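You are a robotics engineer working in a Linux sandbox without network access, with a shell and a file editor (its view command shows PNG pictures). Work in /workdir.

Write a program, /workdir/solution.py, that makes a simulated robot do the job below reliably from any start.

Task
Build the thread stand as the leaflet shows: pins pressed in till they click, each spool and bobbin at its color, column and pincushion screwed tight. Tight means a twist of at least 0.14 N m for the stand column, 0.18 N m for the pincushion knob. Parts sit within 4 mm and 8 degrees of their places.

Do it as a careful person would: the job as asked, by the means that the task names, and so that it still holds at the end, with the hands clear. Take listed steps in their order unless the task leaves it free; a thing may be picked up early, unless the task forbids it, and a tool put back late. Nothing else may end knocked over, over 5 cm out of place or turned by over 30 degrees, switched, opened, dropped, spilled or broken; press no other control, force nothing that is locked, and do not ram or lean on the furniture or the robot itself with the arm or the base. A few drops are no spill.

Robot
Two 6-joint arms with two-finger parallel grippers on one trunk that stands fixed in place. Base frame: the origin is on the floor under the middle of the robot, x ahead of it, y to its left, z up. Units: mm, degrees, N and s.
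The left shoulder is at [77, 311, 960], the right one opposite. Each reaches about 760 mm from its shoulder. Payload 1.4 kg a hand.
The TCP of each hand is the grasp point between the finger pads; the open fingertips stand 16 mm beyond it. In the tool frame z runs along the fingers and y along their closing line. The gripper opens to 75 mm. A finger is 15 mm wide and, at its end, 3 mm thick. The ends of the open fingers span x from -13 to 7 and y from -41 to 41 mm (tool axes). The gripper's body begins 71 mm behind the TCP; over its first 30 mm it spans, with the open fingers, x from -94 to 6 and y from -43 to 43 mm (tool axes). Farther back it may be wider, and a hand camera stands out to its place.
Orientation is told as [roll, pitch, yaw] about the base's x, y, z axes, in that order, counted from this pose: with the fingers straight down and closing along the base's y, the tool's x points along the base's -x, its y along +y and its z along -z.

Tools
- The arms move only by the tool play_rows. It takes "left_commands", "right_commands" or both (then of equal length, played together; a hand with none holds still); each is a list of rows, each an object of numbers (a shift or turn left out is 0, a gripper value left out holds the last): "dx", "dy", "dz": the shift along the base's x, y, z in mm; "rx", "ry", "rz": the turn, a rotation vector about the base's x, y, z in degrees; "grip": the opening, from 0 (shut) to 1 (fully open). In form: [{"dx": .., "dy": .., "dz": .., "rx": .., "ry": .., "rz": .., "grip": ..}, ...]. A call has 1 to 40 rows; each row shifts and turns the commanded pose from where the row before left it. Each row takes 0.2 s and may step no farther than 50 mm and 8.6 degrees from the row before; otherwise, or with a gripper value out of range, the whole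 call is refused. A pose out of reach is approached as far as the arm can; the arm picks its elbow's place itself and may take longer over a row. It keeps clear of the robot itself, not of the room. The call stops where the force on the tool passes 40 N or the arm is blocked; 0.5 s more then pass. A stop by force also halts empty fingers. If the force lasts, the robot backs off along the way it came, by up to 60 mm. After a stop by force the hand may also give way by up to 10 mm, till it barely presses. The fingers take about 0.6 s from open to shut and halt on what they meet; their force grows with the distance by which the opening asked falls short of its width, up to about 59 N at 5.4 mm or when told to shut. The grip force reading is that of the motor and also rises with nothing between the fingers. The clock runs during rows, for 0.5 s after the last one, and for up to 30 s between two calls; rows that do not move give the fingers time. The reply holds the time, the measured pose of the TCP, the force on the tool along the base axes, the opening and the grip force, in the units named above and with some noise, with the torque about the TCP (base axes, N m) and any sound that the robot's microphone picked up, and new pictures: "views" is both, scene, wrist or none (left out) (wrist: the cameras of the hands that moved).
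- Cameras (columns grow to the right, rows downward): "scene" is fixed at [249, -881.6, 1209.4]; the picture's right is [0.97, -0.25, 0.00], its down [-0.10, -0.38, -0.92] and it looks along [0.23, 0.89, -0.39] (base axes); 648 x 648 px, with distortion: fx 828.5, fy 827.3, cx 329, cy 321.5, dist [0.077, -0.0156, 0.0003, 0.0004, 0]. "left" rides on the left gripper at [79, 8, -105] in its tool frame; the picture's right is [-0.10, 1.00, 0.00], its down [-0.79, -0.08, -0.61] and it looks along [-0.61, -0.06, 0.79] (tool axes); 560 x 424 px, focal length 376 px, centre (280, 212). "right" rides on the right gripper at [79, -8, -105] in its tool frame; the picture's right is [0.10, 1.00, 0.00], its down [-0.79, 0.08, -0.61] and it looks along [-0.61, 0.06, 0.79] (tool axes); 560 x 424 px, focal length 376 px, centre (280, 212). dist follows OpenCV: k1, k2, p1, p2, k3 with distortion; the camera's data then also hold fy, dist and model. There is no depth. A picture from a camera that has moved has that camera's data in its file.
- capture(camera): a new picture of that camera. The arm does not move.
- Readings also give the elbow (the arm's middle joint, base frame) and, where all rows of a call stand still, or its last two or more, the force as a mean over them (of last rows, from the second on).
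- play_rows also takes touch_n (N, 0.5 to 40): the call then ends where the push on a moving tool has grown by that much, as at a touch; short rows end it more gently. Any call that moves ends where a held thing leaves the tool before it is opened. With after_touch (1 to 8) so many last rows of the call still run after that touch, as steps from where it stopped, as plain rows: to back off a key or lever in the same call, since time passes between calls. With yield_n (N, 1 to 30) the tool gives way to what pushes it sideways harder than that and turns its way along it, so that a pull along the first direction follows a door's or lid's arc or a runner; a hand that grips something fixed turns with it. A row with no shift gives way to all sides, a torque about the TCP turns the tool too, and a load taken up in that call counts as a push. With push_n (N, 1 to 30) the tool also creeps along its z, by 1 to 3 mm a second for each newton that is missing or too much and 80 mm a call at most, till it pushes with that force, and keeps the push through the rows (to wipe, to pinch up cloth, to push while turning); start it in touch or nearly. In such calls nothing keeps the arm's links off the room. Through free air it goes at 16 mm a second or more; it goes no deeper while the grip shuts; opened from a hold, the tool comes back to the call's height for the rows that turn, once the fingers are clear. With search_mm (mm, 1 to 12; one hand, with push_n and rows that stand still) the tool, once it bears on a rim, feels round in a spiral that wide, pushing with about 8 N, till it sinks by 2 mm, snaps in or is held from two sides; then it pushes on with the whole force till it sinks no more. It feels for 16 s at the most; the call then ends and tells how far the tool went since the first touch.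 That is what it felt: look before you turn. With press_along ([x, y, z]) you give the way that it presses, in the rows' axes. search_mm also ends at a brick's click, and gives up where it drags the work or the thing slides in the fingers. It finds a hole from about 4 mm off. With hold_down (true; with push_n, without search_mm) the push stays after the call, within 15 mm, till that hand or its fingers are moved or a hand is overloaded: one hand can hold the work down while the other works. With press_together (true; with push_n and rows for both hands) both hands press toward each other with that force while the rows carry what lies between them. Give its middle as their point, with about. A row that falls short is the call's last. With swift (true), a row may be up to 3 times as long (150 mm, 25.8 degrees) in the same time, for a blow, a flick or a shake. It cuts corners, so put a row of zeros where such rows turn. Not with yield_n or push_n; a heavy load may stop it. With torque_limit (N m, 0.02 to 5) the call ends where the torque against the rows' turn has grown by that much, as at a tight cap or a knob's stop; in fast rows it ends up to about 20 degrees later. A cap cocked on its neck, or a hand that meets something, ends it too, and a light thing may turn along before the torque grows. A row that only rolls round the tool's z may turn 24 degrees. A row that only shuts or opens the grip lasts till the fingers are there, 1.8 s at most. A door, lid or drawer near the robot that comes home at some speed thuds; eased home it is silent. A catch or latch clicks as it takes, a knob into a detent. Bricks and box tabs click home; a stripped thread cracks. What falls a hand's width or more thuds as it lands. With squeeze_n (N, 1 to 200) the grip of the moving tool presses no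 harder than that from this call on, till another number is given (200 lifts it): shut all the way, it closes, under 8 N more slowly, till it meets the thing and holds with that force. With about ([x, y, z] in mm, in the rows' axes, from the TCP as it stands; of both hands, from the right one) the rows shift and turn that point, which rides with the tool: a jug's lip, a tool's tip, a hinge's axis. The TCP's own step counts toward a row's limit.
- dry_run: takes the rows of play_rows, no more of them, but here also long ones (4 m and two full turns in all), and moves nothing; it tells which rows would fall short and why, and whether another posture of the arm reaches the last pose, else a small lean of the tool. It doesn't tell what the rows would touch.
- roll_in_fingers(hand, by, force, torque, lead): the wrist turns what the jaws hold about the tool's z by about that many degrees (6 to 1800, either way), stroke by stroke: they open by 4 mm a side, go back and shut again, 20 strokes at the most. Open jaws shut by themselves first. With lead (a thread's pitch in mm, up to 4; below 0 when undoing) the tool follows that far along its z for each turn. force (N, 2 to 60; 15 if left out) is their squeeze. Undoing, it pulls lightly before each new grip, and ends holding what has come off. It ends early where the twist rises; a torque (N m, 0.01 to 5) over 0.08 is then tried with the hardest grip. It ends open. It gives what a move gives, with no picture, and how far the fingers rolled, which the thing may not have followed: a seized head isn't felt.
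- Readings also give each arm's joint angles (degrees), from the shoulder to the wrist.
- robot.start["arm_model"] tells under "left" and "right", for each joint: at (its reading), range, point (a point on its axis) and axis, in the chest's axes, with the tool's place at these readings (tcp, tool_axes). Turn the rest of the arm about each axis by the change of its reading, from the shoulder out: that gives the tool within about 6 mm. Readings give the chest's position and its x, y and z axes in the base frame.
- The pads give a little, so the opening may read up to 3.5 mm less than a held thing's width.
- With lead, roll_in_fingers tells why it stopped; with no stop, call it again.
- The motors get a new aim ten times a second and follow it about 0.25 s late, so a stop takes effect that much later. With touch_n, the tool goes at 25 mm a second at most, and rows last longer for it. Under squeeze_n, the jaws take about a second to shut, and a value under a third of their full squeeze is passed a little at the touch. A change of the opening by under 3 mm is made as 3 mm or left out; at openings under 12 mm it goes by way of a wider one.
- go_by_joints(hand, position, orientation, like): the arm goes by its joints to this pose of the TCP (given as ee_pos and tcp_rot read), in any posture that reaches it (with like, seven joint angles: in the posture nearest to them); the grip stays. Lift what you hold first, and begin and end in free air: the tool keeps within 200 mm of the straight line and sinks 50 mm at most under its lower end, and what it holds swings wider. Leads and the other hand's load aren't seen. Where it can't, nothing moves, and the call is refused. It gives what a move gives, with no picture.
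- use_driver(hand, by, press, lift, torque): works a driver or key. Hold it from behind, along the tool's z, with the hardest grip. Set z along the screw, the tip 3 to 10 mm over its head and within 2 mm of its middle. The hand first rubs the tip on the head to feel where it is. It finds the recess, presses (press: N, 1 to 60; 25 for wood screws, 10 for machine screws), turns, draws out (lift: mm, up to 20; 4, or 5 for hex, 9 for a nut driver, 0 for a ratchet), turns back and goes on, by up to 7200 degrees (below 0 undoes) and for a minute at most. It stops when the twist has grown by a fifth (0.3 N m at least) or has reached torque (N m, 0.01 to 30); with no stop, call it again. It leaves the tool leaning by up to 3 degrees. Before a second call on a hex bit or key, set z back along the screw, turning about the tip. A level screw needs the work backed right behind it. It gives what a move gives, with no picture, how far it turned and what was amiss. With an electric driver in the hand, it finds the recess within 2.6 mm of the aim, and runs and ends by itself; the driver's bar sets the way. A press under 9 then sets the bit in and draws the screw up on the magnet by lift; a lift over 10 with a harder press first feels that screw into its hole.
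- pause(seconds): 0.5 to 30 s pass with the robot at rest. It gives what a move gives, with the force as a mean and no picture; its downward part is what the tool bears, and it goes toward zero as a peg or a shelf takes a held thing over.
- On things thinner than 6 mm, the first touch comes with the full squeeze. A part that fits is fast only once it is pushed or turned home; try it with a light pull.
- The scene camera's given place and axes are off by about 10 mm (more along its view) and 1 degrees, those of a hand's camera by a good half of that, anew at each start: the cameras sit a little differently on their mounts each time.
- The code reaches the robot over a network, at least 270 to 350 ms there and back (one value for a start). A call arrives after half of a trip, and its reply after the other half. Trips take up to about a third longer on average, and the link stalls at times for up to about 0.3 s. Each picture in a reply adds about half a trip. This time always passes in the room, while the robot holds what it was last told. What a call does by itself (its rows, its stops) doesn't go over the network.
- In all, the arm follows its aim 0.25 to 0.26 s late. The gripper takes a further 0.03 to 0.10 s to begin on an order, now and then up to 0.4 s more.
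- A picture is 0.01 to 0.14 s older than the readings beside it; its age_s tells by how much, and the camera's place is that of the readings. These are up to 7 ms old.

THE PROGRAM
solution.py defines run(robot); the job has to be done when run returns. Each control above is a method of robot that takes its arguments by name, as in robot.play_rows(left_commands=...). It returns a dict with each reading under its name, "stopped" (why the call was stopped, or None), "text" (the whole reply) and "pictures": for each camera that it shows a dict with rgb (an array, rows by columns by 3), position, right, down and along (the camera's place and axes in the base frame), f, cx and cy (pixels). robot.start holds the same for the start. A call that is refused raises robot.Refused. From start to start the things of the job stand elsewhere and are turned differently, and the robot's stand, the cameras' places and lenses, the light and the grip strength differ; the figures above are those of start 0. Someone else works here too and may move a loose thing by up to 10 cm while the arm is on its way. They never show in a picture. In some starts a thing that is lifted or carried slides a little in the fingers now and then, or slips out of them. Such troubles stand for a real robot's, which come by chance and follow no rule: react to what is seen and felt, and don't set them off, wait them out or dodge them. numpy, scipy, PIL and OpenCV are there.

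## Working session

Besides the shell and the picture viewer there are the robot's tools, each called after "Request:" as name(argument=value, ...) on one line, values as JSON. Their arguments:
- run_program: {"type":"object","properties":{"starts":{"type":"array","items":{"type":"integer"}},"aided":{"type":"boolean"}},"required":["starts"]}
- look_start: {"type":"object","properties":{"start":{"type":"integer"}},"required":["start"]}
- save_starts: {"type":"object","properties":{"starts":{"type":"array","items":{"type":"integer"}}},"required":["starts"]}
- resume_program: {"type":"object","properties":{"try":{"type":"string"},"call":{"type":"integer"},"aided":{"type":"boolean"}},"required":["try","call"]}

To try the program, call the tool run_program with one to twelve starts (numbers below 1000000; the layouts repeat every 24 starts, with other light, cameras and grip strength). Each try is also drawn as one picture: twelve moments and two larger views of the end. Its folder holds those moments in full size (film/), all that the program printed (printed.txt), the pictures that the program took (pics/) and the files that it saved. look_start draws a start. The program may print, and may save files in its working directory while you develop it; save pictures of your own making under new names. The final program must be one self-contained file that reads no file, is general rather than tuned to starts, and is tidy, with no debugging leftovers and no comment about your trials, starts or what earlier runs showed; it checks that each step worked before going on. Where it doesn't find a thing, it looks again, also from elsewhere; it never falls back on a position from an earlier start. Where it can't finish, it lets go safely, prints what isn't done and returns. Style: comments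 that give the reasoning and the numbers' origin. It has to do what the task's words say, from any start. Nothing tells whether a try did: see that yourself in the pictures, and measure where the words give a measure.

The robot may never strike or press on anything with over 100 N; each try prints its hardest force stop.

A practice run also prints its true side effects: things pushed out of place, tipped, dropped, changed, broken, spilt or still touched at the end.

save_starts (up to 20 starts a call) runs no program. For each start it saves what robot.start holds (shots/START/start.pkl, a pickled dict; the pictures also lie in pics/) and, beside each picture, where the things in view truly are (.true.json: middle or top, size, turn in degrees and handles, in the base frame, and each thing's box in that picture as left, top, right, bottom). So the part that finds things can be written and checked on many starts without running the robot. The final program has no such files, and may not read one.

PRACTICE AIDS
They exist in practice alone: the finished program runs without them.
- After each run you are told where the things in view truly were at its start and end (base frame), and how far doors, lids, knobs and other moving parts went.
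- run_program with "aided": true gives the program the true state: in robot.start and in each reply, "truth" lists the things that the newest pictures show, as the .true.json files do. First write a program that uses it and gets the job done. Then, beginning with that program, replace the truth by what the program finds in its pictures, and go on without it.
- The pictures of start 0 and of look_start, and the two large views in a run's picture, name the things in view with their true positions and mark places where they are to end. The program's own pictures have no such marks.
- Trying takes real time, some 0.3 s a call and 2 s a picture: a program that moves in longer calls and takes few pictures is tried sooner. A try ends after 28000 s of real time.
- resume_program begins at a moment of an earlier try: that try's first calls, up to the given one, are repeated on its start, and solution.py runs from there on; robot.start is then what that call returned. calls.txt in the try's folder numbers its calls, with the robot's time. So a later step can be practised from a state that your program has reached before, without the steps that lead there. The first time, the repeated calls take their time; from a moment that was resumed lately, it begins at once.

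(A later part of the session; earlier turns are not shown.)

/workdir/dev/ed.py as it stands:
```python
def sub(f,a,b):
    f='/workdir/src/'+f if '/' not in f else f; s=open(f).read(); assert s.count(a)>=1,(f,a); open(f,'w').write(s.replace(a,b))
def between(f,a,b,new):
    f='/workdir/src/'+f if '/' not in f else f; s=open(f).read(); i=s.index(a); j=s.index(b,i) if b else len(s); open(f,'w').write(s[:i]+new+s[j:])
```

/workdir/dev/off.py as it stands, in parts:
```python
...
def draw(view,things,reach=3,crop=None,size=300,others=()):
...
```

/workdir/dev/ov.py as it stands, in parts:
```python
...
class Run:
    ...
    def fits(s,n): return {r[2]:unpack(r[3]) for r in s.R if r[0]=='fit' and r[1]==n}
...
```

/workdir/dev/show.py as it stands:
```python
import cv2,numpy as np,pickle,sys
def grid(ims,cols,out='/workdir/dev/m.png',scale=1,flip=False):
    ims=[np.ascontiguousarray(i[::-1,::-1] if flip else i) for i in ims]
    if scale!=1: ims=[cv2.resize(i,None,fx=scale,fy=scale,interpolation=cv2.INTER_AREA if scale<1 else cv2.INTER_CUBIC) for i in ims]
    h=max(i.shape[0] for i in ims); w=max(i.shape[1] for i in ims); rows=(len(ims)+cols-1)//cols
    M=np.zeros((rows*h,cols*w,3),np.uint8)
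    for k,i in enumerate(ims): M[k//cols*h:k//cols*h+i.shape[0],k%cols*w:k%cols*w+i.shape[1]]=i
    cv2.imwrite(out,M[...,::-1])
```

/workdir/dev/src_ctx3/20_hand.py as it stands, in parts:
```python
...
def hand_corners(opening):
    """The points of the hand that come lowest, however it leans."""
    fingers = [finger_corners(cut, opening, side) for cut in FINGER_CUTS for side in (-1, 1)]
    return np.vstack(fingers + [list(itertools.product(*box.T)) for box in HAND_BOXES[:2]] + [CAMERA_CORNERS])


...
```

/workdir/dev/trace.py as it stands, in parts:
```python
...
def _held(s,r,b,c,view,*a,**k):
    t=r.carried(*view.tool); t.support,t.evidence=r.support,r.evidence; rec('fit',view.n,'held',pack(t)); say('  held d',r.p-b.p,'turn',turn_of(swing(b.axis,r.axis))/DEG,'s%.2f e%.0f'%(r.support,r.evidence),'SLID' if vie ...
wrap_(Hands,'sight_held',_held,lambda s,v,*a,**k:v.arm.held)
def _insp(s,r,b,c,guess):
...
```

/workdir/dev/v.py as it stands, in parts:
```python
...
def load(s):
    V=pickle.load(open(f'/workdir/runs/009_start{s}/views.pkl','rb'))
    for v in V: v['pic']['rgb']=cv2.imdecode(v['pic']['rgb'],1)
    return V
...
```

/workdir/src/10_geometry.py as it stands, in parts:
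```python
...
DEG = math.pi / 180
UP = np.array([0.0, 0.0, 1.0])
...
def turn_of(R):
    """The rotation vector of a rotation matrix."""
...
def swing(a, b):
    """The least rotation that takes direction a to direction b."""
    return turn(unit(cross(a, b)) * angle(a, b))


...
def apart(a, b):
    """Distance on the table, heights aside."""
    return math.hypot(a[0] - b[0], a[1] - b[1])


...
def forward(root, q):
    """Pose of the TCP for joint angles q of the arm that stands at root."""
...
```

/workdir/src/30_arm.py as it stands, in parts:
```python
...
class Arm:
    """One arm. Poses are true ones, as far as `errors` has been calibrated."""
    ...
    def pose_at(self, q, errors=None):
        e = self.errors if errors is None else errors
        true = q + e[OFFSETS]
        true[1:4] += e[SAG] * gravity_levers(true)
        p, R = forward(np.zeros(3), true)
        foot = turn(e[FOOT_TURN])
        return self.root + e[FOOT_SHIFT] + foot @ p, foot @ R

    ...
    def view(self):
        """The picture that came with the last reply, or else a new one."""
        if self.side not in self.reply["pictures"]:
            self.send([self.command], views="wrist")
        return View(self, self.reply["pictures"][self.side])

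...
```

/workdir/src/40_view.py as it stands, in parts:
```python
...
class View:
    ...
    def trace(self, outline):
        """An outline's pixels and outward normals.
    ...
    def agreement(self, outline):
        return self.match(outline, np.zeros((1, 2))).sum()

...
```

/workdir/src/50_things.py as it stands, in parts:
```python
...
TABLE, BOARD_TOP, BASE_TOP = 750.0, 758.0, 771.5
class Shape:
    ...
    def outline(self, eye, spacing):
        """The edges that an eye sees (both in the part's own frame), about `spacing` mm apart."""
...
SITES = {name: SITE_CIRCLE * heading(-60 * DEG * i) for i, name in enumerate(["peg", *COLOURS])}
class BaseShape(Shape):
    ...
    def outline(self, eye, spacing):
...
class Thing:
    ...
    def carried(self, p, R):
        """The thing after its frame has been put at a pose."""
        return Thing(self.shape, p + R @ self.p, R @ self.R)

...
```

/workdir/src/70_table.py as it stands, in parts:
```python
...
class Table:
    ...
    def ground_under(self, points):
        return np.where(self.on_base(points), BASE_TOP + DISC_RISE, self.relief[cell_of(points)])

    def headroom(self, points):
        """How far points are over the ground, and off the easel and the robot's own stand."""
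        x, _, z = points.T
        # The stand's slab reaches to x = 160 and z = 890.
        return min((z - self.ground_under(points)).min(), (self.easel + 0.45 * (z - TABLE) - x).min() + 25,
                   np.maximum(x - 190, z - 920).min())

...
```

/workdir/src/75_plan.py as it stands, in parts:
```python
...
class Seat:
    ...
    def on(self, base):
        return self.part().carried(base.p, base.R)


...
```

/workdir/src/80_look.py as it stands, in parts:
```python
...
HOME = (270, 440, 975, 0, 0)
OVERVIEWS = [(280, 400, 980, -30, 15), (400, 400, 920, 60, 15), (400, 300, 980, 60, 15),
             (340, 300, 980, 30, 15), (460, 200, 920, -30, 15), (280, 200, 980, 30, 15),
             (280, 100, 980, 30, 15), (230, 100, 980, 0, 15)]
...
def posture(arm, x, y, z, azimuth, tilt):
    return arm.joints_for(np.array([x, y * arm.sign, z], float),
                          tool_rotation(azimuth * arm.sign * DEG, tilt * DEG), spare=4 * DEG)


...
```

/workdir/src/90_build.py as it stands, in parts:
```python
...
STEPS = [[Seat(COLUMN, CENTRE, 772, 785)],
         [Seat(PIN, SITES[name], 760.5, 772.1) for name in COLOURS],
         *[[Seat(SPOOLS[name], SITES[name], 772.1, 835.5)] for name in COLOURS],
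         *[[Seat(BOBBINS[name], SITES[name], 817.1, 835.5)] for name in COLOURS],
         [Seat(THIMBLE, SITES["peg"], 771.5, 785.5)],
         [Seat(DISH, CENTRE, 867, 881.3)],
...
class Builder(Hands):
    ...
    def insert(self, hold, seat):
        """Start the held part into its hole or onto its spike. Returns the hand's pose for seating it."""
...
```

```bash
cd /workdir; python - <<'E'
import sys; sys.path.insert(0,'dev')
from off import *
D=pickle.load(open('runs/032_start33/dry.pkl','rb'))
F=[]
for side,c,q,t in D:
    sg=1 if side=='left' else -1; root=np.array([60,300*sg,960.]); p,R=forward(root,q)
    C=(p+hand_corners(75)@R.T)*[1,sg,1]
    F.append(('short' in t,C,q[2]/DEG,p[0]))
bad=np.array([f[0] for f in F])
for name,rule in [('x>%d|z>%d'%(a,b),lambda f,a=a,b=b:np.maximum(f[1][:,0]-a,f[1][:,2]-b).min()>0) for a in(140,150,160,170,190) for b in(920,1000,1050,1100,1200)]:
    ok=np.array([rule(f) for f in F]); print(name,'bad passed',(ok&bad).sum(),'good refused',(~ok&~bad).sum(),[ (round(f[2]),round(f[1][:,0].min())) for f,o,b in zip(F,ok,bad) if o and b][:6])
class Rb: start=pickle.load(open('/workdir/shots/0/start.pkl','rb'))
a=Arm(Rb,'left')
for P in [HOME]+OVERVIEWS:
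    q=posture(a,*P); p,R=a.pose_at(q); C=p+hand_corners(75)@R.T; print(P,C[C[:,0].argmin()].round())
E
grep -h "meet\|short by" runs/03*/out.txt | head
```

```text
x>140|z>920 bad passed 16 good refused 89 [(148, 90), (146, 78), (161, 43), (158, 10), (154, 142), (155, 91)]
x>140|z>1000 bad passed 3 good refused 180 [(154, 142), (165, 145), (163, 149)]
x>140|z>1050 bad passed 3 good refused 212 [(154, 142), (165, 145), (163, 149)]
x>140|z>1100 bad passed 3 good refused 234 [(154, 142), (165, 145), (163, 149)]
x>140|z>1200 bad passed 3 good refused 247 [(154, 142), (165, 145), (163, 149)]
x>150|z>920 bad passed 11 good refused 104 [(148, 90), (146, 78), (161, 43), (158, 10), (156, -37), (140, 61)]
x>150|z>1000 bad passed 1 good refused 207 [(165, 145)]
x>150|z>1050 bad passed 0 good refused 236 []
x>150|z>1100 bad passed 0 good refused 260 []
x>150|z>1200 bad passed 0 good refused 273 []
x>160|z>920 bad passed 9 good refused 130 [(148, 90), (146, 78), (161, 43), (158, 10), (156, -37), (140, 61)]
x>160|z>1000 bad passed 0 good refused 232 []
x>160|z>1050 bad passed 0 good refused 267 []
x>160|z>1100 bad passed 0 good refused 295 []
x>160|z>1200 bad passed 0 good refused 304 []
x>170|z>920 bad passed 7 good refused 151 [(148, 90), (146, 78), (161, 43), (156, -37), (140, 61), (157, -61)]
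x>170|z>1000 bad passed 0 good refused 253 []
x>170|z>1050 bad passed 0 good refused 289 []
x>170|z>1100 bad passed 0 good refused 320 []
x>170|z>1200 bad passed 0 good refused 331 []
x>190|z>920 bad passed 6 good refused 197 [(146, 78), (161, 43), (156, -37), (140, 61), (157, -61), (146, 14)]
x>190|z>1000 bad passed 0 good refused 321 []
x>190|z>1050 bad passed 0 good refused 364 []
x>190|z>1100 bad passed 0 good refused 395 []
x>190|z>1200 bad passed 0 good refused 402 []
(270, 440, 975, 0, 0) [ 165.  461. 1094.]
(280, 400, 980, -30, 15) [ 155.  448. 1068.]
(400, 400, 920, 60, 15) [ 316.  296. 1008.]
(400, 300, 980, 60, 15) [ 316.  196. 1068.]
(340, 300, 980, 30, 15) [ 215.  252. 1068.]
(460, 200, 920, -30, 15) [ 335.  248. 1008.]
(280, 200, 980, 30, 15) [ 155.  152. 1068.]
(280, 100, 980, 30, 15) [ 155.   52. 1068.]
(230, 100, 980, 0, 15) [  98.   79. 1068.]
1006 c446 p151 ! fit_one the right arm was stopped: row 14 (row 14: the arm would meet the robot's body; short by 4.0 mm and 3.0 degrees)
Trouble: the right arm was stopped: row 14 (row 14: the arm would meet the robot's body; short by 4.0 mm and 3.0 degrees)
 729 c331 p83 ! fit_one the right arm was stopped: row 2 (row 2: the arm is stretched; short by 8.0 mm and 1.0 degrees)
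Trouble: the right arm was stopped: row 2 (row 2: the arm is stretched; short by 8.0 mm and 1.0 degrees)
```

```bash
cd /workdir; python - <<'E'
import sys; sys.path.insert(0,'dev')
from ed import *
sub('/workdir/dev/trace.py',"r.p-b.p,'turn',turn_of(swing(b.axis,r.axis))/DEG,'s%.2f e%.0f'%(r.support,r.evidence),'SLID' if view.arm.held is not b else ''","r.p-b.p,'turn',turn_of(swing(b.axis,r.axis))/DEG,'s%.2f e%.0f'%(r.support,r.evidence),'SLID' if s.gripped is not b else ''")
sub('/workdir/dev/trace.py',"lambda s,v,*a,**k:v.arm.held)","lambda s,v,*a,**k:s.gripped)")
sub('70_table.py',"""        # The stand's slab reaches to x = 160 and z = 890.
        return min((z - self.ground_under(points)).min(), (self.easel + 0.45 * (z - TABLE) - x).min() + 25,
                   np.maximum(x - 190, z - 920).min())""","""        # The stand's slab reaches to x = 160 and z = 890. Dry runs show how near its shoulders the hands may come.
        return min((z - self.ground_under(points)).min(), (self.easel + 0.45 * (z - TABLE) - x).min() + 25,
                   np.maximum(x - 190, z - 920).min(), np.maximum(x - 155, z - 1035).min())""")
E
sed -i 's/ SLID//' runs/032_*/out.txt; python dev/sm.py 032; sed -n '/===== column/,/===== red spool/p' runs/032_start1/out.txt | grep -v "refit\|swing.*push 4" | cut -c1-150 | head -190
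```

```text
032_start1 |drag|col <base is not where it was p59>|col looks1 T0.39|pin|pin h=8.2p88 <hand skids while it presses p89>|pin h=8.1p91 looks1 <hand skids while it presses p92>|pin h=8.9p94 looks1 <hand skids while it presses p95> GAVEUP|rspo|rbobx2|thi <right arm cannot go straight there p131> put|thix3|dis|cushx4 T0.47|drag h=-1.7p209 t1918 cpu114
032_start4 |drag|colx5 T0.46|pin <base is not where it was p85> put|pin|pin <there is no way to bring pin to its place p103>|pin <there is no way to bring pin to its place p105>|pin <there is no way to bring pin to its place p107> GAVEUP|yspo|ybobx4 h=-1.8p144|thi <there is no way to bring thimble to its place p146>|thi <there is no way to bring thimble to its place p148>|thi <there is no way to bring thimble to its place p150> GAVEUP|dis|cush <base is not where it was p187>|cush looks1 T0.46|drag t1845 cpu103
032_start8 |drag|col T0.38|pinx2|pin|pin|rspo|yspo|rbob h=-2.2p141|ybob|thi|dis|cush T0.44|drag t1881 cpu119
032_start9 |drag|col T0.65|pinx3|pin STOP: stopped in row 2 (right hand): the arm  <right arm was stopped: stopped in row 2 (right hand): arm wa p95> put|pinx3|pin|rspo|yspo|rbob|ybob|thi <there is no way to bring thimble to its place p179>|thi <there is no way to bring thimble to its place p181>|thi <there is no way to bring thimble to its place p183> GAVEUP|disx2|drag t1611 cpu94
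032_start14 |drag|colx2 T0.44|pin|pinx2|pinx4|rspo|yspo|rbob h=-2.6p153|ybob|thi put|thi|dis|drag h=-1.7p198 t1578 cpu102
032_start21 |drag|col T0.69|pin|pin|pin|rspo|yspo|rbob h=-2.6p133|ybob <yellow bobbin is not where it was p137>|ybob missx2|thi <thimble is not in its place p176>|thi miss <there is no way to bring thimble to its place p184>|thi <there is no way to bring thimble to its place p186> GAVEUP|disx3|drag t1589 cpu114
032_start33 |drag t248 cpu61
 212 c51 p35 ===== column
 224 c54 p37 inspect column [ 473.9 -305.2  812.7] -> column [ 472.8 -304.3  813.7] t0 s0.68 e153 cpu1
 224 c54 p37 route right lean18 d0 az-1 c0.0 -> right lean18 d0 az42 c0.0 [431.1  37.2 826.5] t0 SEAT cpu1
 241 c64 p39   settle 0.7 in 6
 243 c65 p39   close 22.6 55.9
 245 c66 p40   held d [0.1 0.6 0.7] turn [-0.8  0.2  0.3] s0.66 e64 w 22.8
 249 c67 p41   base [430.7  36.8 761.5] d [-0.4 -0.5  0. ] yaw+0.1 s0.87 e79
 249 c67 p41   held d [ 0.1 -0.   0.1] turn [ 0.  0. -0.] s0.61 e59 w 22.9
 249 c67 p41   base [430.7  36.8 761.5] d [-0. -0.  0.] yaw+0.0 s0.88 e80
 253 c69 p41   settle 1.3 in 1
 260 c73 p41   sink 15.4: [ 2.   1.  -8.7] in 4 F [-2.3 -2.1  2.7]
 261 c74 p42   held d [ 0.4  0.8 -0.2] turn [-1.2  0.3  0.4] s0.68 e65 w 22.8
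 261 c74 p42   base [430.3  37.5 761.1] d [-0.4  0.8 -0.4] yaw-0.0 s0.89 e100
 261 c74 p42   depth -0.2 
 261 c74 p42   bears column -0.2
 265 c76 p43   held d [-0.1  0.2  0.1] turn [-0.4  0.2  0.1] s0.67 e65 w 22.9
 265 c76 p43   base [430.   36.3 761.4] d [-0.3 -1.2 -0.1] yaw-0.1 s0.89 e90
 276 c85 p43   settle 0.5 in 9
 277 c86 p44   held d [-0.   0.7  0.1] turn [-1.  -0.   0.3] s0.68 e66 w 22.8
 277 c86 p44   base [430.6  36.8 761. ] d [ 0.5  0.5 -0.5] yaw+0.0 s0.88 e91
 290 c96 p44   settle 0.6 in 10
 291 c97 p45   held d [ 0.   0.4 -0.1] turn [-0.5 -0.   0.2] s0.66 e64 w 22.8
 291 c97 p45   base [430.3  36.8 761.5] d [-0.3 -0.1 -0. ] yaw-0.0 s0.93 e96
 298 c102 p45   settle 0.5 in 5
 299 c103 p46   held d [ 0.2  0.  -0.1] turn [-0.1  0.2  0. ] s0.67 e65 w 22.9
 299 c103 p46   base [430.5  36.7 761.3] d [ 0.2 -0.1 -0.2] yaw+0.0 s0.92 e95
 304 c106 p46   sink 8.8: [-1.  -0.5 -8.6] in 3 F [-3.5 -3.8  0.2]
 305 c107 p47   held d [-0.4 -0.2  0.1] turn [ 0.1 -0.6  0. ] s0.65 e63 w 22.9
 305 c107 p47   base [429.9  36.8 761.9] d [-0.6  0.1  0.4] yaw+0.1 s0.90 e97
 305 c107 p47   depth 6.4 
 305 c107 p47   held d [ 0.  0. -0.] turn [-0. -0.  0.] s0.65 e63 w 22.9
 305 c107 p47   base [429.9  36.8 761.9] d [-0.   0.   0.4] yaw+0.0 s0.90 e97
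 305 c107 p47 inserted column
 309 c109 p47   sink 7.6: [ 0.2 -0.7 -0.5] in 2 F [-3.6 -5.1  1.5]
 314 c112 p48   base [431.2  35.9 761.9] d [ 1.2 -0.9  0.4] yaw+0.5 s0.71 e117
 314 c112 p48 height column 5.8
 314 c112 p48 checked column 5.8 looks 0
 314 c112 p48 stroke left lean6 d0 az31 c-2.1 132
 314 c112 p48 stroke right lean24 d0 az108 c-1.8 132
 327 c115 p49   base [430.8  36.9 761.5] d [-0.4  1.1 -0. ] yaw-0.1 s0.79 e164
 327 c115 p49 height column 5.5
 330 c116 p49   settle 0.4 in 0
 331 c117 p49   close 22.1 57.2
 344 c121 p50   base [430.5  37.1 762.1] d [-0.3  0.1  0.6] yaw+0.0 s0.78 e173
 344 c121 p50 height column 5.4
 350 c126 p50   settle 2.3 in 4
 352 c127 p50   close 21.9 57.2
 364 c131 p51   base [430.8  37.6 762.1] d [0.3 0.5 0.6] yaw-0.7 s0.77 e173
 364 c131 p51 height column 4.8
 370 c135 p51   settle 1.2 in 3
 371 c136 p51   close 22.5 56.9
 384 c140 p52   base [431.7  38.2 762. ] d [0.9 0.6 0.5] yaw-1.5 s0.77 e174
 384 c140 p52 height column 4.5
 385 c141 p52   close 22.1 57.0
 398 c145 p53   base [432.4  39.1 762.1] d [0.7 0.9 0.6] yaw+0.9 s0.76 e170
 398 c145 p53 height column 4.0
 401 c147 p53   settle 1.6 in 1
 403 c148 p53   close 23.1 56.9
 416 c152 p54   base [420.6  40.7 762.2] d [-11.7   1.6   0.7] yaw-2.0 s0.80 e167
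 416 c152 p54 height column 3.5
 422 c156 p54   settle 2.0 in 3
 424 c157 p54   close 22.3 57.2
 436 c161 p55   base [421.2  41.1 762.2] d [0.6 0.4 0.7] yaw+0.2 s0.80 e179
 436 c161 p55 height column 3.1
 438 c162 p55   close 22.6 56.1
 451 c166 p56   base [416.9  46.1 762.1] d [-4.4  5.   0.6] yaw-1.3 s0.79 e178
 451 c166 p56 height column 2.5
 452 c167 p56   close 22.1 56.6
 468 c174 p57   base [416.3  45.2 762.1] d [-0.6 -0.9  0.6] yaw-1.5 s0.80 e178
 468 c174 p57 height column 1.8
 470 c175 p57   close 22.1 57.2
 486 c182 p58   base [414.3  49.7 762.3] d [-1.9  4.4  0.8] yaw-0.6 s0.84 e191
 486 c182 p58 height column 1.4
 488 c183 p58   close 22.6 58.2
 504 c190 p59   base [408.2  47.2 762.4] d [-6.1 -2.4  0.9] yaw-3.7 s0.83 e170
 504 c190 p59 height column 0.9
 504 c190 p59 ! advance the base is not where it was
Trouble: the base is not where it was
 506 c191 p60 ===== column
 508 c192 p61   base [409.1  46.8 762. ] d [ 0.8 -0.4  0.5] yaw+0.2 s0.86 e167
 508 c192 p61 height column 0.3
 508 c192 p61 checked column 0.3 looks 1
 508 c192 p61 stroke left lean6 d0 az30 c-2.1 132
 508 c192 p61 stroke right lean18 d0 az111 c-1.9 132
 513 c194 p62   base [408.   47.2 761.7] d [-1.1  0.4  0.2] yaw-0.2 s0.83 e174
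 513 c194 p62 height column 1.0
 516 c195 p62   settle 1.6 in 0
 517 c196 p62   close 22.1 57.0
 527 c201 p62   swing -132 push 12 twist 0.31 F [ 2.7 -1.   8.7]
 529 c202 p62   swing -135 push 12 twist 0.33 F [ 4.5 -3.2  9.1]
 530 c203 p62   swing -138 push 12 twist 0.39 F [ 3.2 -2.5  8.4]
 535 c206 p63 ===== pin
 549 c209 p65 inspect pin [ 525.6 -124.6  798.2] -> pin [ 525.3 -125.3  799.1] t0 s0.67 e108 cpu0
 549 c209 p65 route right lean18 d0 az21 c0.0 -> right lean18 d0 az38 c0.0 [437.2  -2.2 798. ] t0 SEAT cpu2
 568 c219 p67   settle 2.1 in 6
 569 c220 p67   close 3.8 56.8
 572 c221 p68   held d [-0.   0.1  0.9] turn [-0.  -0.5  0. ] s0.85 e34 w 3.8
 575 c222 p69   base [407.1  45.1 761.9] d [-0.9 -2.1  0.4] yaw-6.0 s0.84 e164
 575 c222 p69   held d [ 0.1  0.  -0.7] turn [ 0.2  0.5 -0.1] s0.91 e36 w 3.8
 575 c222 p69   base [407.1  45.1 761.9] d [0.  0.  0.4] yaw+0.0 s0.84 e163
 579 c224 p69   settle 0.7 in 1
 587 c229 p69   sink 13.0: [ 0.5 -0.1 -8.1] in 5 F [-4.8 -3.2  3.8]
 588 c230 p70   held d [ 0.   0.1 -0. ] turn [ 0.5  0.1 -0.2] s0.76 e31 w 3.8
 588 c230 p70   base [407.2  45.3 761.6] d [0.1 0.2 0.1] yaw+0.0 s0.80 e158
 588 c230 p70   depth 1.8 bel 770.6 true 772.0 t0
 588 c230 p70   bears pin 1.8
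 592 c232 p71   held d [-0.1 -0.   0.2] turn [-0.2 -0.1  0.1] s0.72 e29 w 3.8
 592 c232 p71   base [407.3  45.3 761.9] d [0.1 0.  0.4] yaw+0.1 s0.79 e155
 604 c241 p71   settle 0.5 in 9
 605 c242 p72   held d [ 0.2 -0.1 -0.3] turn [ 0.1  0.6 -0. ] s0.76 e30 w 3.8
 605 c242 p72   base [407.7  44.9 762.2] d [ 0.4 -0.4  0.7] yaw-0.0 s0.81 e159
 610 c245 p72   sink 7.9: [-1.2 -0.5 -7.6] in 3 F [-3.  -2.4  1.9]
 611 c246 p73   held d [-0.6  0.1  0.2] turn [-0.5 -1.3  0.1] s0.68 e27 w 3.8
 611 c246 p73   base [407.4  45.1 762.1] d [-0.3  0.2  0.6] yaw+0.0 s0.80 e150
 611 c246 p73   depth 3.7 bel 769.2 true 769.0 t0
 611 c246 p73   held d [-0.  0.  0.] turn [ 0. -0. -0.] s0.69 e27 w 3.8
 611 c246 p73   base [407.4  45.1 762.1] d [ 0.  -0.   0.6] yaw+0.0 s0.79 e149
 611 c246 p73 inserted pin
 613 c247 p73     push 3 [0.1 0.4 3.4] [ 0.1 -0.  -0.1] F [-1.8 -1.   6. ]
 614 c248 p73     push 6 [-0.  -0.2  2.1] [-0.2 -0.2 -0.3] F [-0.4  0.2 10.1]
 616 c249 p73     push 9 [-0.5 -0.7  0.9] [-0.3 -0.2 -0.3] F [-0.3  1.4 13.2]
 617 c250 p73 heard snap
 617 c250 p73     push 12 [-0.7 -1.  -3.2] [-0.3 -0.1 -0.5] F [ 0.2  1.3 14.3]
 617 c250 p73 press True 4 F [ 0.2  1.3 14.3]
 622 c253 p74   base [408.4  44.8 762. ] d [ 1.  -0.3  0.5] yaw-0.1 s0.81 e187
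 622 c253 p74 height pin -0.8
 622 c253 p74 checked pin -0.8 looks 0
 624 c254 p75 ===== pin
 631 c256 p77 inspect pin [ 531.  -162.5  797.5] -> pin [ 530.2 -162.2  799.6] t1 s0.67 e91 cpu0
 631 c256 p77 route right lean18 d0 az16 c0.0 -> right lean18 d0 az43 c0.0 [375.1  -2.  798. ] t0 SEAT cpu2
 650 c266 p79   settle 1.1 in 6
 651 c267 p79   close 3.6 57.8
 653 c268 p80   held d [-0.4  0.1  1. ] turn [-0.1 -1.1  0. ] s0.88 e38 w 3.6
 657 c269 p81   base [407.2  46.3 761.8] d [-1.2  1.5  0.3] yaw+0.2 s0.84 e203
 657 c269 p81   held d [ 0.1 -0.2 -0.6] turn [-0.   0.5 -0. ] s0.92 e39 w 3.8
 657 c269 p81   base [407.2  46.3 761.8] d [-0.  -0.   0.3] yaw-0.0 s0.85 e203
 663 c273 p81   settle 0.8 in 3
 670 c277 p81   sink 17.0: [ -1.2  -0.9 -11.4] in 4 F [-4.2 -2.7  3.6]
 671 c278 p82   held d [-0.   0.1  0.3] turn [-0.  -0.2  0. ] s0.83 e35 w 3.8
 671 c278 p82   base [407.7  45.9 761.6] d [ 0.6 -0.4  0.1] yaw-0.0 s0.84 e198
 671 c278 p82   depth 1.5 bel 770.6 true 772.0 t1
 671 c278 p82   bears pin 1.5
 675 c280 p83   held d [ 0.  -0.1  0.9] turn [-0.2 -0.3  0.1] s0.82 e35 w 3.8
 675 c280 p83   base [407.8  45.8 761.9] d [ 0.  -0.1  0.4] yaw-0.1 s0.85 e201
 681 c285 p83   settle 0.5 in 5
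 682 c286 p84   held d [-0.   0.1  0.1] turn [ 0.1 -0.1 -0. ] s0.83 e36 w 3.8
 682 c286 p84   base [407.7  46.5 762.1] d [-0.   0.7  0.6] yaw+0.1 s0.85 e200
 689 c291 p84   settle 0.5 in 5
 690 c292 p85   held d [-0.  -0.1  0. ] turn [-0.2 -0.1  0.1] s0.85 e37 w 3.8
 690 c292 p85   base [407.5  46.  762.1] d [-0.3 -0.5  0.6] yaw+0.0 s0.85 e201
 697 c297 p85   settle 0.5 in 5
 698 c298 p86   held d [ 0.1  0.  -0.3] turn [ 0.3  0.3 -0.1] s0.81 e35 w 3.8
 698 c298 p86   base [407.4  45.7 761.9] d [-0.1 -0.3  0.4] yaw-0.0 s0.85 e200
 705 c302 p86   sink 8.1: [-0.2 -0.2 -7.9] in 4 F [-1.8 -2.   3. ]
 706 c303 p87   held d [-0.3  0.1 -0.4] turn [ 0.  -0.4 -0. ] s0.67 e28 w 3.8
 706 c303 p87   base [407.2  45.9 761.8] d [-0.1  0.3  0.3] yaw+0.0 s0.82 e195
 706 c303 p87   depth 3.4 bel 769.0 true 769.0 t1
 706 c303 p87   held d [-0.  0.  0.] turn [ 0.1 -0.  -0. ] s0.67 e28 w 3.8
 706 c303 p87   base [407.2  45.9 761.8] d [-0.  -0.   0.3] yaw-0.0 s0.82 e195
 706 c303 p87 inserted pin
 707 c304 p87     push 3 [0.3 0.1 3.7] [-0.3 -0.2 -0.2] F [0.4 0.3 8.8]
 709 c305 p87     push 6 [ 0.2 -0.3  2.7] [-0.1  0.1 -0.2] F [-0.9  0.2 11.8]
 710 c306 p87 heard snap
 710 c306 p87     push 9 [ 0.2 -0.9 -2.1] [-0.2  0.  -0.4] F [-1.  -0.1 13.2]
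 710 c306 p87 press True 3 F [-1.  -0.1 13.2]
 715 c309 p88   base [408.6  45.1 761.7] d [ 1.4 -0.8  0.2] yaw-0.1 s0.80 e236
 715 c309 p88 height pin 8.2
 715 c309 p88 checked pin 8.2 looks 0
 728 c312 p89   base [408.   46.1 761.9] d [-0.6  1.   0.4] yaw+0.1 s0.79 e139
 738 c319 p89   settle 0.4 in 6
 746 c324 p89   sink 10.0: [ -4.5   4.9 -12.1] in 5 F [-2.2  1.2  0.5]
 747 c325 p89     push 3 [-5.7  3.6 -9.6] [ 0.6  1.6 -0.2] F [-0.1  0.4  1. ]
 748 c326 p89     push 3 [-5.7  3.7 -9.9] [ 0.5  1.7 -0.2] F [-0.3 -1.1  0.5]
 748 c326 p89 ! press the hand skids while it presses
 748 c326 p89 ! press_top the hand skids while it presses
 748 c326 p89 ! advance the hand skids while it presses
Trouble: the hand skids while it presses
 750 c327 p90 ===== pin
 762 c329 p91   base [408.3  46.4 762.1] d [0.3 0.3 0.6] yaw+0.1 s0.82 e235
 762 c329 p91 height pin 8.1
 762 c329 p91 checked pin 8.1 looks 1
 774 c332 p92   base [407.6  45.7 761.5] d [-0.7 -0.7  0. ] yaw-0.3 s0.76 e139
 782 c337 p92   settle 0.5 in 4
 785 c339 p92   sink 10.0: [ -0.6   0.4 -10.6] in 2 F [-1.7  2.2 -0.6]
 786 c340 p92     push 3 [-2.   1.4 -1. ] [ 0.7  0.8 -0.3] F [ 2.1 -3.9 10.3]
 787 c341 p92     push 6 [-2.4  1.6 -1.2] [ 0.6  0.8 -0.3] F [ 2.  -4.1 13.2]
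 789 c342 p92     push 9 [-2.8  1.7 -1.5] [ 0.6  0.8 -0.3] F [ 1.8 -3.4 14.6]
 790 c343 p92     push 12 [-3.1  1.9 -1.8] [ 0.6  0.9 -0.4] F [ 0.9 -1.9 16.7]
 791 c344 p92     push 15 [-3.8  2.2 -2.1] [ 0.5  0.8 -0.4] F [ 1.4 -2.7 19.3]
 792 c345 p92     push 18 [-4.1  2.4 -2.5] [ 0.6  0.9 -0.4] F [-1.  -1.2 21. ]
```

```bash
cd /workdir; cat > dev/h1.py <<'E'
from ov import *
r=Run(sys.argv[1]); ims=[]
for n,si in eval(sys.argv[2]):
    w=r.view(n); base=r.fits(n)['base']; seat=[x for s in STEPS for x in s][si]; target=seat.on(base)
    parts=[p for p in base.shape.parts if not(p.shape is seat.shape and apart(p.p,seat.site)<1)]
    others=[base]+[p.carried(base.p,base.R) for p in parts]
    H=np.arange(-3,seat.entry-seat.foot+2); print(n,[(int(h),round(float(w.agreement(target.carried(h*UP,np.eye(3)).outline(w,others))),1)) for h in H][:20])
    ims.append(draw(w,[target],crop=(target.p,float(sys.argv[3])),size=450,others=others)[::-1,::-1])
grid(ims,3)
E
cd dev; python h1.py 032_start1 '[(88,2),(91,2),(74,1)]' 55; python - <<'E'
import sys; sys.path.insert(0,'/workdir/dev')
from ov import *
r=Run('032_start1'); print([(n,p) for n,p in [(x.shape.name,x.p) for x in r.fits(88)['base'].shape.parts]]); print(SITES)
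E
```

```text
88 [(-3, 31.2), (-2, 33.9), (-1, 33.5), (0, 33.3), (1, 31.9), (2, 32.5), (3, 32.6), (4, 32.1), (5, 31.4), (6, 31.7), (7, 32.5), (8, 33.7), (9, 34.1), (10, 31.9), (11, 30.5), (12, 31.5), (13, 31.5)]
91 [(-3, 22.6), (-2, 24.5), (-1, 23.5), (0, 23.8), (1, 23.6), (2, 22.7), (3, 22.1), (4, 23.8), (5, 22.8), (6, 23.9), (7, 23.3), (8, 27.2), (9, 26.7), (10, 25.8), (11, 23.5), (12, 23.6), (13, 25.5)]
74 [(-3, 19.7), (-2, 19.9), (-1, 24.0), (0, 21.8), (1, 20.6), (2, 20.4), (3, 21.4), (4, 19.6), (5, 19.5), (6, 17.7), (7, 18.0), (8, 18.8), (9, 19.4), (10, 19.3), (11, 16.9), (12, 16.7), (13, 14.5)]
[('base stud', array([ 0. ,  0. , 16.5])), ('peg', array([57.4, -0. , 17. ])), ('column', array([ 0.,  0., 65.])), ('pin', array([ 28.7 , -49.71,  36.5 ])), ('pin', array([-28.7 , -49.71,  36.5 ]))]
{'peg': array([57.4, -0. ,  0. ]), 'red': array([ 28.7 , -49.71,   0.  ]), 'yellow': array([-28.7 , -49.71,   0.  ]), 'green': array([-57.4,  -0. ,   0. ]), 'blue': array([-28.7 ,  49.71,   0.  ]), 'purple': array([28.7 , 49.71,  0.  ])}
```

View /workdir/dev/m.png

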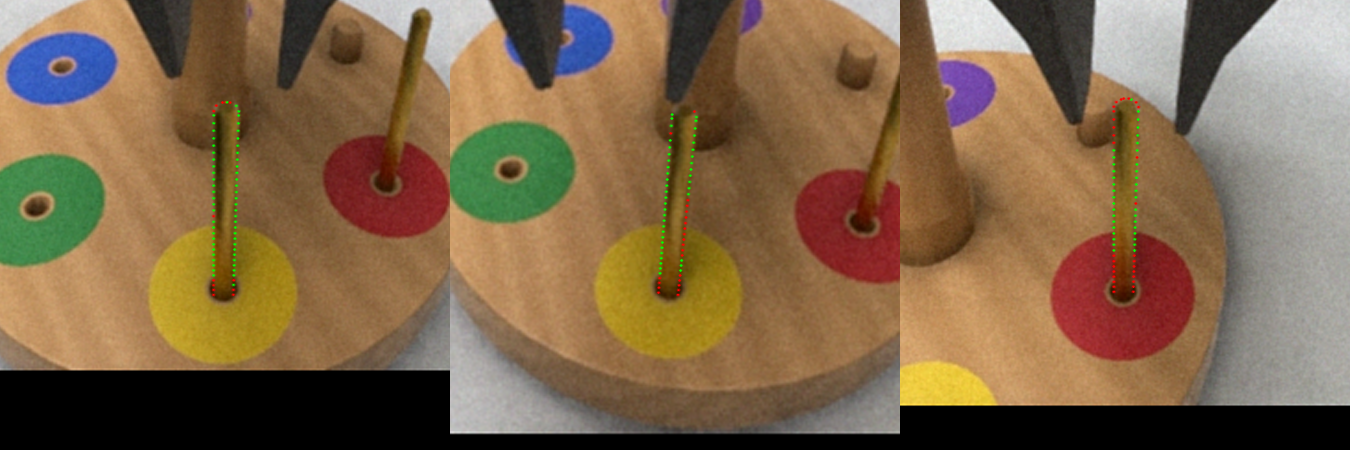

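```bash
cd /workdir; awk '$1>=792 && $1<=850' runs/032_start1/out.txt | grep -v "base\|refit" | cut -c1-130; echo ....; sed -n '/===== red bobbin/,$p' runs/032_start1/out.txt | grep -v "refit\|swing.*push 4\|  base\|  close\|height pinc" | cut -c1-150 | head -150
```

```text
 792 c345 p92     push 18 [-4.1  2.4 -2.5] [ 0.6  0.9 -0.4] F [-1.  -1.2 21. ]
 794 c346 p92     push 21 [-5.4  3.9 -4.2] [ 0.8  1.2 -0.3] F [ 0.2 -3.2 24.5]
 795 c347 p92     push 21 [-2.4  2.4 -0.8] [ 0.5  0.5 -0.3] F [ 0.6 -1.4  6.1]
 795 c347 p92 ! press the hand skids while it presses
 795 c347 p92 ! press_top the hand skids while it presses
 795 c347 p92 ! advance the hand skids while it presses
 797 c348 p93 ===== pin
 808 c350 p94 height pin 8.9
 808 c350 p94 checked pin 8.9 looks 1
 836 c364 p95   settle 0.5 in 10
 839 c366 p95   sink 10.0: [ -0.1   1.4 -10.3] in 2 F [-2.3  1.4  0.4]
 840 c367 p95     push 3 [-1.3  1.4 -1.2] [ 0.4  0.7 -0.2] F [ 2.5 -3.1  9.2]
 842 c368 p95     push 6 [-1.8  1.3 -1.5] [ 0.5  0.8 -0.2] F [ 3.8 -2.8 12.6]
 843 c369 p95     push 9 [-1.9  1.6 -1.9] [ 0.4  0.8 -0.3] F [ 2.1 -2.8 14.8]
 844 c370 p95     push 12 [-2.4  1.4 -2.2] [ 0.3  0.7 -0.4] F [ 1.6 -2.6 15.8]
 846 c371 p95     push 15 [-3.1  1.2 -2.6] [ 0.4  0.8 -0.4] F [ 0.  -0.4 18.4]
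 847 c372 p95     push 18 [-3.5  1.3 -2.9] [ 0.5  0.8 -0.4] F [ 0.1 -1.9 22.1]
 848 c373 p95     push 21 [-4.9  3.  -4.5] [ 0.7  1.1 -0.4] F [ 0.7 -2.1 24.1]
 849 c374 p95     push 24 [-5.1  2.9 -4.7] [ 0.8  1.2 -0.5] F [ 0.4  0.1 25.8]
 850 c375 p95     push 27 [-5.5  3.2 -5.4] [ 0.8  1.3 -0.5] F [ 1.  -2.  30.6]
....
 922 c412 p107 ===== red bobbin
 930 c414 p109 inspect red bobbin [440.6 288.  763.9] -> red bobbin [438.6 288.8 765.6] t0 s0.75 e153 cpu1
 930 c414 p109 route left lean18 d12 az-2 c0.0 -> left lean18 d12 az-40 c1.6 [430.8  -7.  822.9] t0 SEAT cpu1
 946 c423 p111   settle 0.3 in 5
 950 c425 p112   held d [0.5 0.1 1.4] turn [ 0.1 -0.2 -0. ] s0.77 e74 w 19.5
 954 c426 p113   held d [ 0.1 -0.  -0. ] turn [ 0.   0.1 -0. ] s0.66 e63 w 19.5
 957 c427 p114   held d [ 0.1  0.1 -0.1] turn [-0.3 -0.1  0.1] s0.68 e65 w 19.5
 966 c434 p114   settle 0.5 in 7
 968 c435 p115   held d [-0. -0.  0.] turn [ 0.2 -0.  -0.1] s0.70 e67 w 19.5
 973 c438 p115   sink 9.7: [ 0.1  0.1 -1.5] in 3 F [-1.8  1.3  5.7]
 974 c439 p116   held d [ 0.  0. -0.] turn [-0.1  0.1  0. ] s0.70 e68 w 19.5
 974 c439 p116   depth -1.9 bel 836.2 true 835.0 t1
 974 c439 p116   bears red bobbin -1.9
 977 c441 p117   held d [ 0.3  0.  -0.6] turn [ 0.  -0.5 -0. ] s0.62 e61 w 19.5
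 979 c442 p117   settle 0.3 in 1
 980 c443 p118   held d [-0.  0. -0.] turn [-0.1  0.1  0. ] s0.60 e59 w 19.5
 984 c445 p118   sink 12.1: [ -3.1   1.8 -13.1] in 2 F [-1.7  1.   0.5]
 985 c446 p119   held d [-0.3 -0.1  0.3] turn [ 0.1 -0.2 -0. ] s0.62 e60 w 19.5
 985 c446 p119   depth 9.3 bel 826.1 true 826.0 t3
 985 c446 p119   held d [-0.  0.  0.] turn [-0.1 -0.   0. ] s0.62 e59 w 19.5
 985 c446 p119 inserted red bobbin
 990 c448 p119   sink 10.3: [-0.7  1.5 -5.1] in 2 F [-2.1  1.8  2.8]
 994 c451 p120 height red bobbin -0.4
 994 c451 p120 checked red bobbin -0.4 looks 0
 994 c451 p120 ===== thimble
1009 c454 p122 inspect thimble [ 430.5 -298.5  767. ] -> thimble [ 427.7 -297.2  768.6] t0 s0.78 e85 cpu0
1009 c454 p122 route right lean18 d10 az-60 c0.2 -> right lean18 d10 az4 c1.9 [465.6  39.5 782.5] t0 SEAT cpu1
1017 c458 p124   settle 0.7 in 0
1021 c460 p125   held d [-1.4  0.3  0.7] turn [-0.3 -1.3  0.1] s0.74 e27 w 16.1
1026 c461 p126   held d [ 0.1  0.  -0.1] turn [-0.2 -0.   0.1] s0.68 e24 w 16.1
1030 c462 p127   held d [ 0.2 -0.3 -0.3] turn [ 0.6 -0.1 -0.2] s0.59 e21 w 16.1
1044 c472 p127   settle 1.1 in 10
1045 c473 p128   held d [-0.   0.2  0.1] turn [-1.1 -0.1  0.3] s0.67 e24 w 16.1
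1058 c483 p128   settle 0.9 in 10
1059 c484 p129   held d [ 1.   0.4 -0.9] turn [-0.9  1.7  0.2] s0.52 e19 w 16.1
1072 c494 p129   settle 0.9 in 10
1073 c495 p130   held d [-0.7 -0.6  0.3] turn [-0.1 -5.3  0.2] s0.78 e27 w 16.2
1078 c497 p130   sink 9.9: [0.  0.3 0.4] in 2 F [-2.4 -1.7  1. ]
1079 c498 p131   held d [-0.3  0.   0.5] turn [ 0.   0.3 -0. ] s0.78 e27 w 16.2
1079 c498 p131   depth -2.1 bel 787.5 true 789.0 t4
1079 c498 p131   bears thimble -2.1
1081 c499 p131 ! insert the right arm cannot go straight there
1081 c499 p131 ! advance the right arm cannot go straight there
Trouble: the right arm cannot go straight there
1088 c501 p133   held d [ 0.5 -0.1 -0.9] turn [-0.1  0.6  0. ] s0.78 e26 w 16.2
1092 c503 p133   sink 5.3: [-4.1  1.5 -6.6] in 1 F [-0.3 -1.1  2.6]
1097 c506 p134 put thimble [ 419. -389.  761.] t0 s0.00 e0
1097 c506 p134 ===== thimble
1103 c508 p136 inspect thimble [ 419. -389.  761.] -> thimble [ 417.4 -388.9  760.1] t1 s0.76 e77 cpu0
1103 c508 p136 route right lean18 d10 az-14 c0.0 -> right lean18 d10 az4 c2.3 [464.2  40.  782.5] t0 SEAT cpu0
1118 c516 p138   settle 0.7 in 4
1122 c518 p139   held d [-0.4  0.2  1.1] turn [-0.8 -0.2  0.3] s0.70 e29 w 16.1
1127 c519 p140   held d [-0.1  0.1  0.2] turn [-0.4 -0.1  0.1] s0.73 e30 w 16.1
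1131 c520 p141   held d [ 0.5 -0.3 -1.2] turn [ 2.  -0.9 -0.6] s0.57 e23 w 16.1
1144 c530 p141   settle 0.6 in 10
1145 c531 p142   held d [-0.3 -0.   0.9] turn [-0.4  0.6  0.1] s0.57 e23 w 16.1
1158 c541 p142   settle 1.2 in 10
1160 c542 p143   held d [-0.1  0.1 -0. ] turn [ 0.1 -0.1 -0. ] s0.54 e22 w 16.1
1173 c552 p143   settle 2.2 in 10
1174 c553 p144   held d [ 0.6  0.5 -0.6] turn [-2.2  0.7  0.7] s0.52 e22 w 16.1
1185 c559 p144   sink 10.4: [ 0.1  1.6 -5.3] in 6 F [-6.1 -5.4  2.7]
1186 c560 p145   held d [-0.5 -0.1  0.5] turn [ 0.3 -0.7 -0.1] s0.65 e27 w 16.1
1186 c560 p145   depth 2.3 bel 782.8 true 785.0 t1
1186 c560 p145   bears thimble 2.3
1191 c562 p146   held d [-0.9 -0.3  2. ] turn [ 1.7  0.2 -0.5] s0.62 e25 w 16.1
1205 c572 p146   settle 1.1 in 10
1206 c573 p147   held d [ 0.9  0.2 -1.3] turn [-1.1  0.6  0.3] s0.51 e22 w 16.1
1220 c583 p147   settle 0.6 in 10
1221 c584 p148   held d [-0.6  0.1  0. ] turn [-0.1 -2.2  0.1] s0.50 e20 w 16.1
1235 c594 p148   settle 2.2 in 10
1236 c595 p149   held d [-0.3 -0.   0.9] turn [-0.4  0.9  0.1] s0.62 e25 w 16.1
1245 c600 p149   sink 9.1: [-0.3 -0.8 -4.4] in 5 F [-2.1 -0.3  1.7]
1246 c601 p150   held d [ 0.1 -0.1 -0.1] turn [-0.2 -1.2  0.1] s0.73 e29 w 16.1
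1246 c601 p150   depth 2.7 bel 782.5 true 783.0 t1
1250 c603 p151   held d [ 1.2  0.3 -1.2] turn [-1.2  2.1  0.3] s0.50 e21 w 16.1
1264 c613 p151   settle 1.2 in 10
1265 c614 p152   held d [-1.1 -0.2  0.9] turn [ 1.3 -2.1 -0.3] s0.67 e27 w 16.1
1279 c624 p152   settle 1.7 in 10
1280 c625 p153   held d [ 0. -0. -0.] turn [ 0.4  0.  -0.1] s0.53 e21 w 16.1
1293 c635 p153   settle 1.2 in 10
1294 c636 p154   held d [ 0.5 -0.1 -0.1] turn [ 0.2  1.6 -0.1] s0.52 e21 w 16.1
1307 c643 p154   sink 11.2: [-2.2 -1.8 -9.5] in 7 F [-2.  -1.5  1.7]
1308 c644 p155   held d [-0.6 -0.   0.3] turn [-0.3 -1.7  0.1] s0.76 e30 w 16.1
1308 c644 p155   depth 6.0 bel 779.3 true 780.0 t2
1308 c644 p155   held d [ 0.  0. -0.] turn [-0. -0.  0.] s0.76 e30 w 16.1
1308 c644 p155 inserted thimble
1311 c645 p155   sink 9.0: [ 0.   0.2 -0.1] in 1 F [-3.7 -1.7  0.6]
1316 c648 p156 height thimble 0.3
1316 c648 p156 checked thimble 0.3 looks 0
1316 c648 p156 ===== dish
1325 c650 p158 inspect dish [ 387.2 -137.9  765.3] -> dish [ 386.2 -136.8  765.2] t0 s0.63 e347 cpu0
1325 c650 p158 route left lean6 d11 az43 c0.6 -> left lean6 d11 az-24 c0.4 [407.4  45.  874.2] t0 SEAT cpu0
1342 c655 p160   settle 1.0 in 0
1346 c657 p161   held d [ 2.1 -0.1  1.2] turn [-2.   0.2  0.2] s0.89 e183 w 2.9
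1350 c658 p162   held d [-0.   0.   0.2] turn [-0.3 -0.   0. ] s0.91 e187 w 2.9
1352 c659 p163   held d [-0.   0.   0.1] turn [-0.1  0.   0. ] s0.90 e184 w 2.9
1356 c662 p163   settle 0.5 in 3
1357 c663 p164   held d [0.  0.  0.1] turn [-0.2  0.   0. ] s0.90 e185 w 2.9
1361 c665 p164   sink 12.7: [ -0.9   1.3 -12.6] in 2 F [-0.3 -0.7  1. ]
1362 c666 p165   held d [-0. -0.  0.] turn [-0.1 -0.   0. ] s0.88 e181 w 2.9
1362 c666 p165   depth 7.4 bel 873.6 true 872.0 t2
1362 c666 p165   held d [ 0.  0. -0.] turn [-0. -0.  0.] s0.88 e181 w 2.9
1362 c666 p165 inserted dish
1369 c670 p165   sink 8.3: [-0.1 -0.1 -6. ] in 4 F [-1.9  0.   2.5]
1374 c673 p166 height dish 0.3
1374 c673 p166 checked dish 0.3 looks 0
1374 c673 p166 ===== pincushion
1386 c676 p168 inspect pincushion [ 423.1 -246.1  782.4] -> pincushion [ 424.2 -245.7  782.4] t0 s0.73 e192 cpu1
1386 c676 p168 route right lean18 d9 az8 c0.0 -> right lean18 d9 az45 c0.7 [407.   46.6 895.8] t0 SEAT cpu1
1402 c685 p170   settle 0.9 in 5
1406 c687 p171   held d [0.4 0.2 0.5] turn [-0.1  0.2  0. ] s0.70 e71 w 42.6
1410 c688 p172   held d [ 0.1 -0.1 -0.1] turn [-0.5  0.2  0.2] s0.68 e69 w 42.6
1417 c693 p172   settle 2.7 in 4
1427 c699 p172   sink 16.8: [  1.6  -0.3 -12. ] in 6 F [-4.5 -2.4  1.8]
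1428 c700 p173   held d [-0.   0.1  0. ] turn [ 0.2  0.2 -0.1] s0.60 e61 w 42.6
1428 c700 p173   depth 1.8 
1428 c700 p173   bears pincushion 1.8
1432 c702 p174   held d [-0.3 -0.   0.4] turn [ 0.1 -0.1 -0. ] s0.64 e63 w 42.6
1442 c710 p174   settle 0.5 in 8
1443 c711 p175   held d [-0.1  0.   0.3] turn [ 0.4  0.3 -0.1] s0.62 e63 w 42.6
1445 c712 p175   sink 9.7: [-0.7  0.6 -0.1] in 1 F [-0.1 -0.7  2. ]
1446 c713 p176   held d [-0.1  0.   0.1] turn [-0.2 -0.2  0.1] s0.65 e64 w 42.6
1446 c713 p176   depth -3.8 
1450 c715 p177   held d [ 0.  -0.  -0.1] turn [-0.1 -0.   0.1] s0.68 e67 w 42.6
1459 c722 p177   settle 0.5 in 7
1460 c723 p178   held d [ 0.  -0.1 -0. ] turn [ 0.1 -0.  -0. ] s0.67 e66 w 42.6
1462 c724 p178   sink 9.6: [-0.6  0.6 -0.1] in 1 F [-1.7 -2.3 -0.4]
1463 c725 p179   held d [ 0.   0.  -0.1] turn [-0.   0.2  0. ] s0.64 e64 w 42.6
1463 c725 p179   depth -4.0 
1466 c727 p180   held d [ 0. -0.  0.] turn [ 0.2  0.2 -0.1] s0.64 e64 w 42.6
1472 c731 p180   settle 0.4 in 4
1473 c732 p181   held d [-0.1  0.   0.1] turn [-0.2 -0.3  0.1] s0.65 e64 w 42.6
1480 c736 p181   sink 8.2: [ 0.6  0.9 -3.9] in 4 F [-6.  -5.4  1.6]
1481 c737 p182   held d [0.  0.  0.1] turn [-0.2  0.6  0.1] s0.63 e64 w 42.6
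1481 c737 p182   depth 0.7 
1484 c739 p183   held d [ 0.1 -0.  -0.3] turn [ 0.  -0.2 -0. ] s0.62 e63 w 42.6
1497 c749 p183   settle 1.2 in 10
1498 c750 p184   held d [-0.1  0.   0.3] turn [ 0.2  0.2 -0.1] s0.64 e64 w 42.6
1511 c760 p184   settle 1.2 in 10
1512 c761 p185   held d [ 0.1 -0.  -0.3] turn [ 0.  -0.2 -0. ] s0.63 e64 w 42.6
1523 c767 p185   sink 8.6: [ 0.4  0.2 -7.8] in 6 F [-4.3 -4.2  2.1]
1524 c768 p186   held d [-0.1 -0.   0.1] turn [-0.  -0.3  0. ] s0.62 e61 w 42.6
1524 c768 p186   depth 4.7 
1524 c768 p186   held d [ 0. -0. -0.] turn [-0. -0.  0.] s0.60 e60 w 42.6
1524 c768 p186 inserted pincushion
1528 c770 p186   sink 7.2: [ 0.2 -0.3 -0.1] in 2 F [-2.5 -2.5  3.7]
1532 c773 p187 checked pincushion 4.9 looks 0
1532 c773 p187 stroke left lean6 d3 az30 c-2.0 132
1532 c773 p187 stroke right lean30 d3 az111 c-1.6 132
1554 c781 p188   settle 2.7 in 4
```

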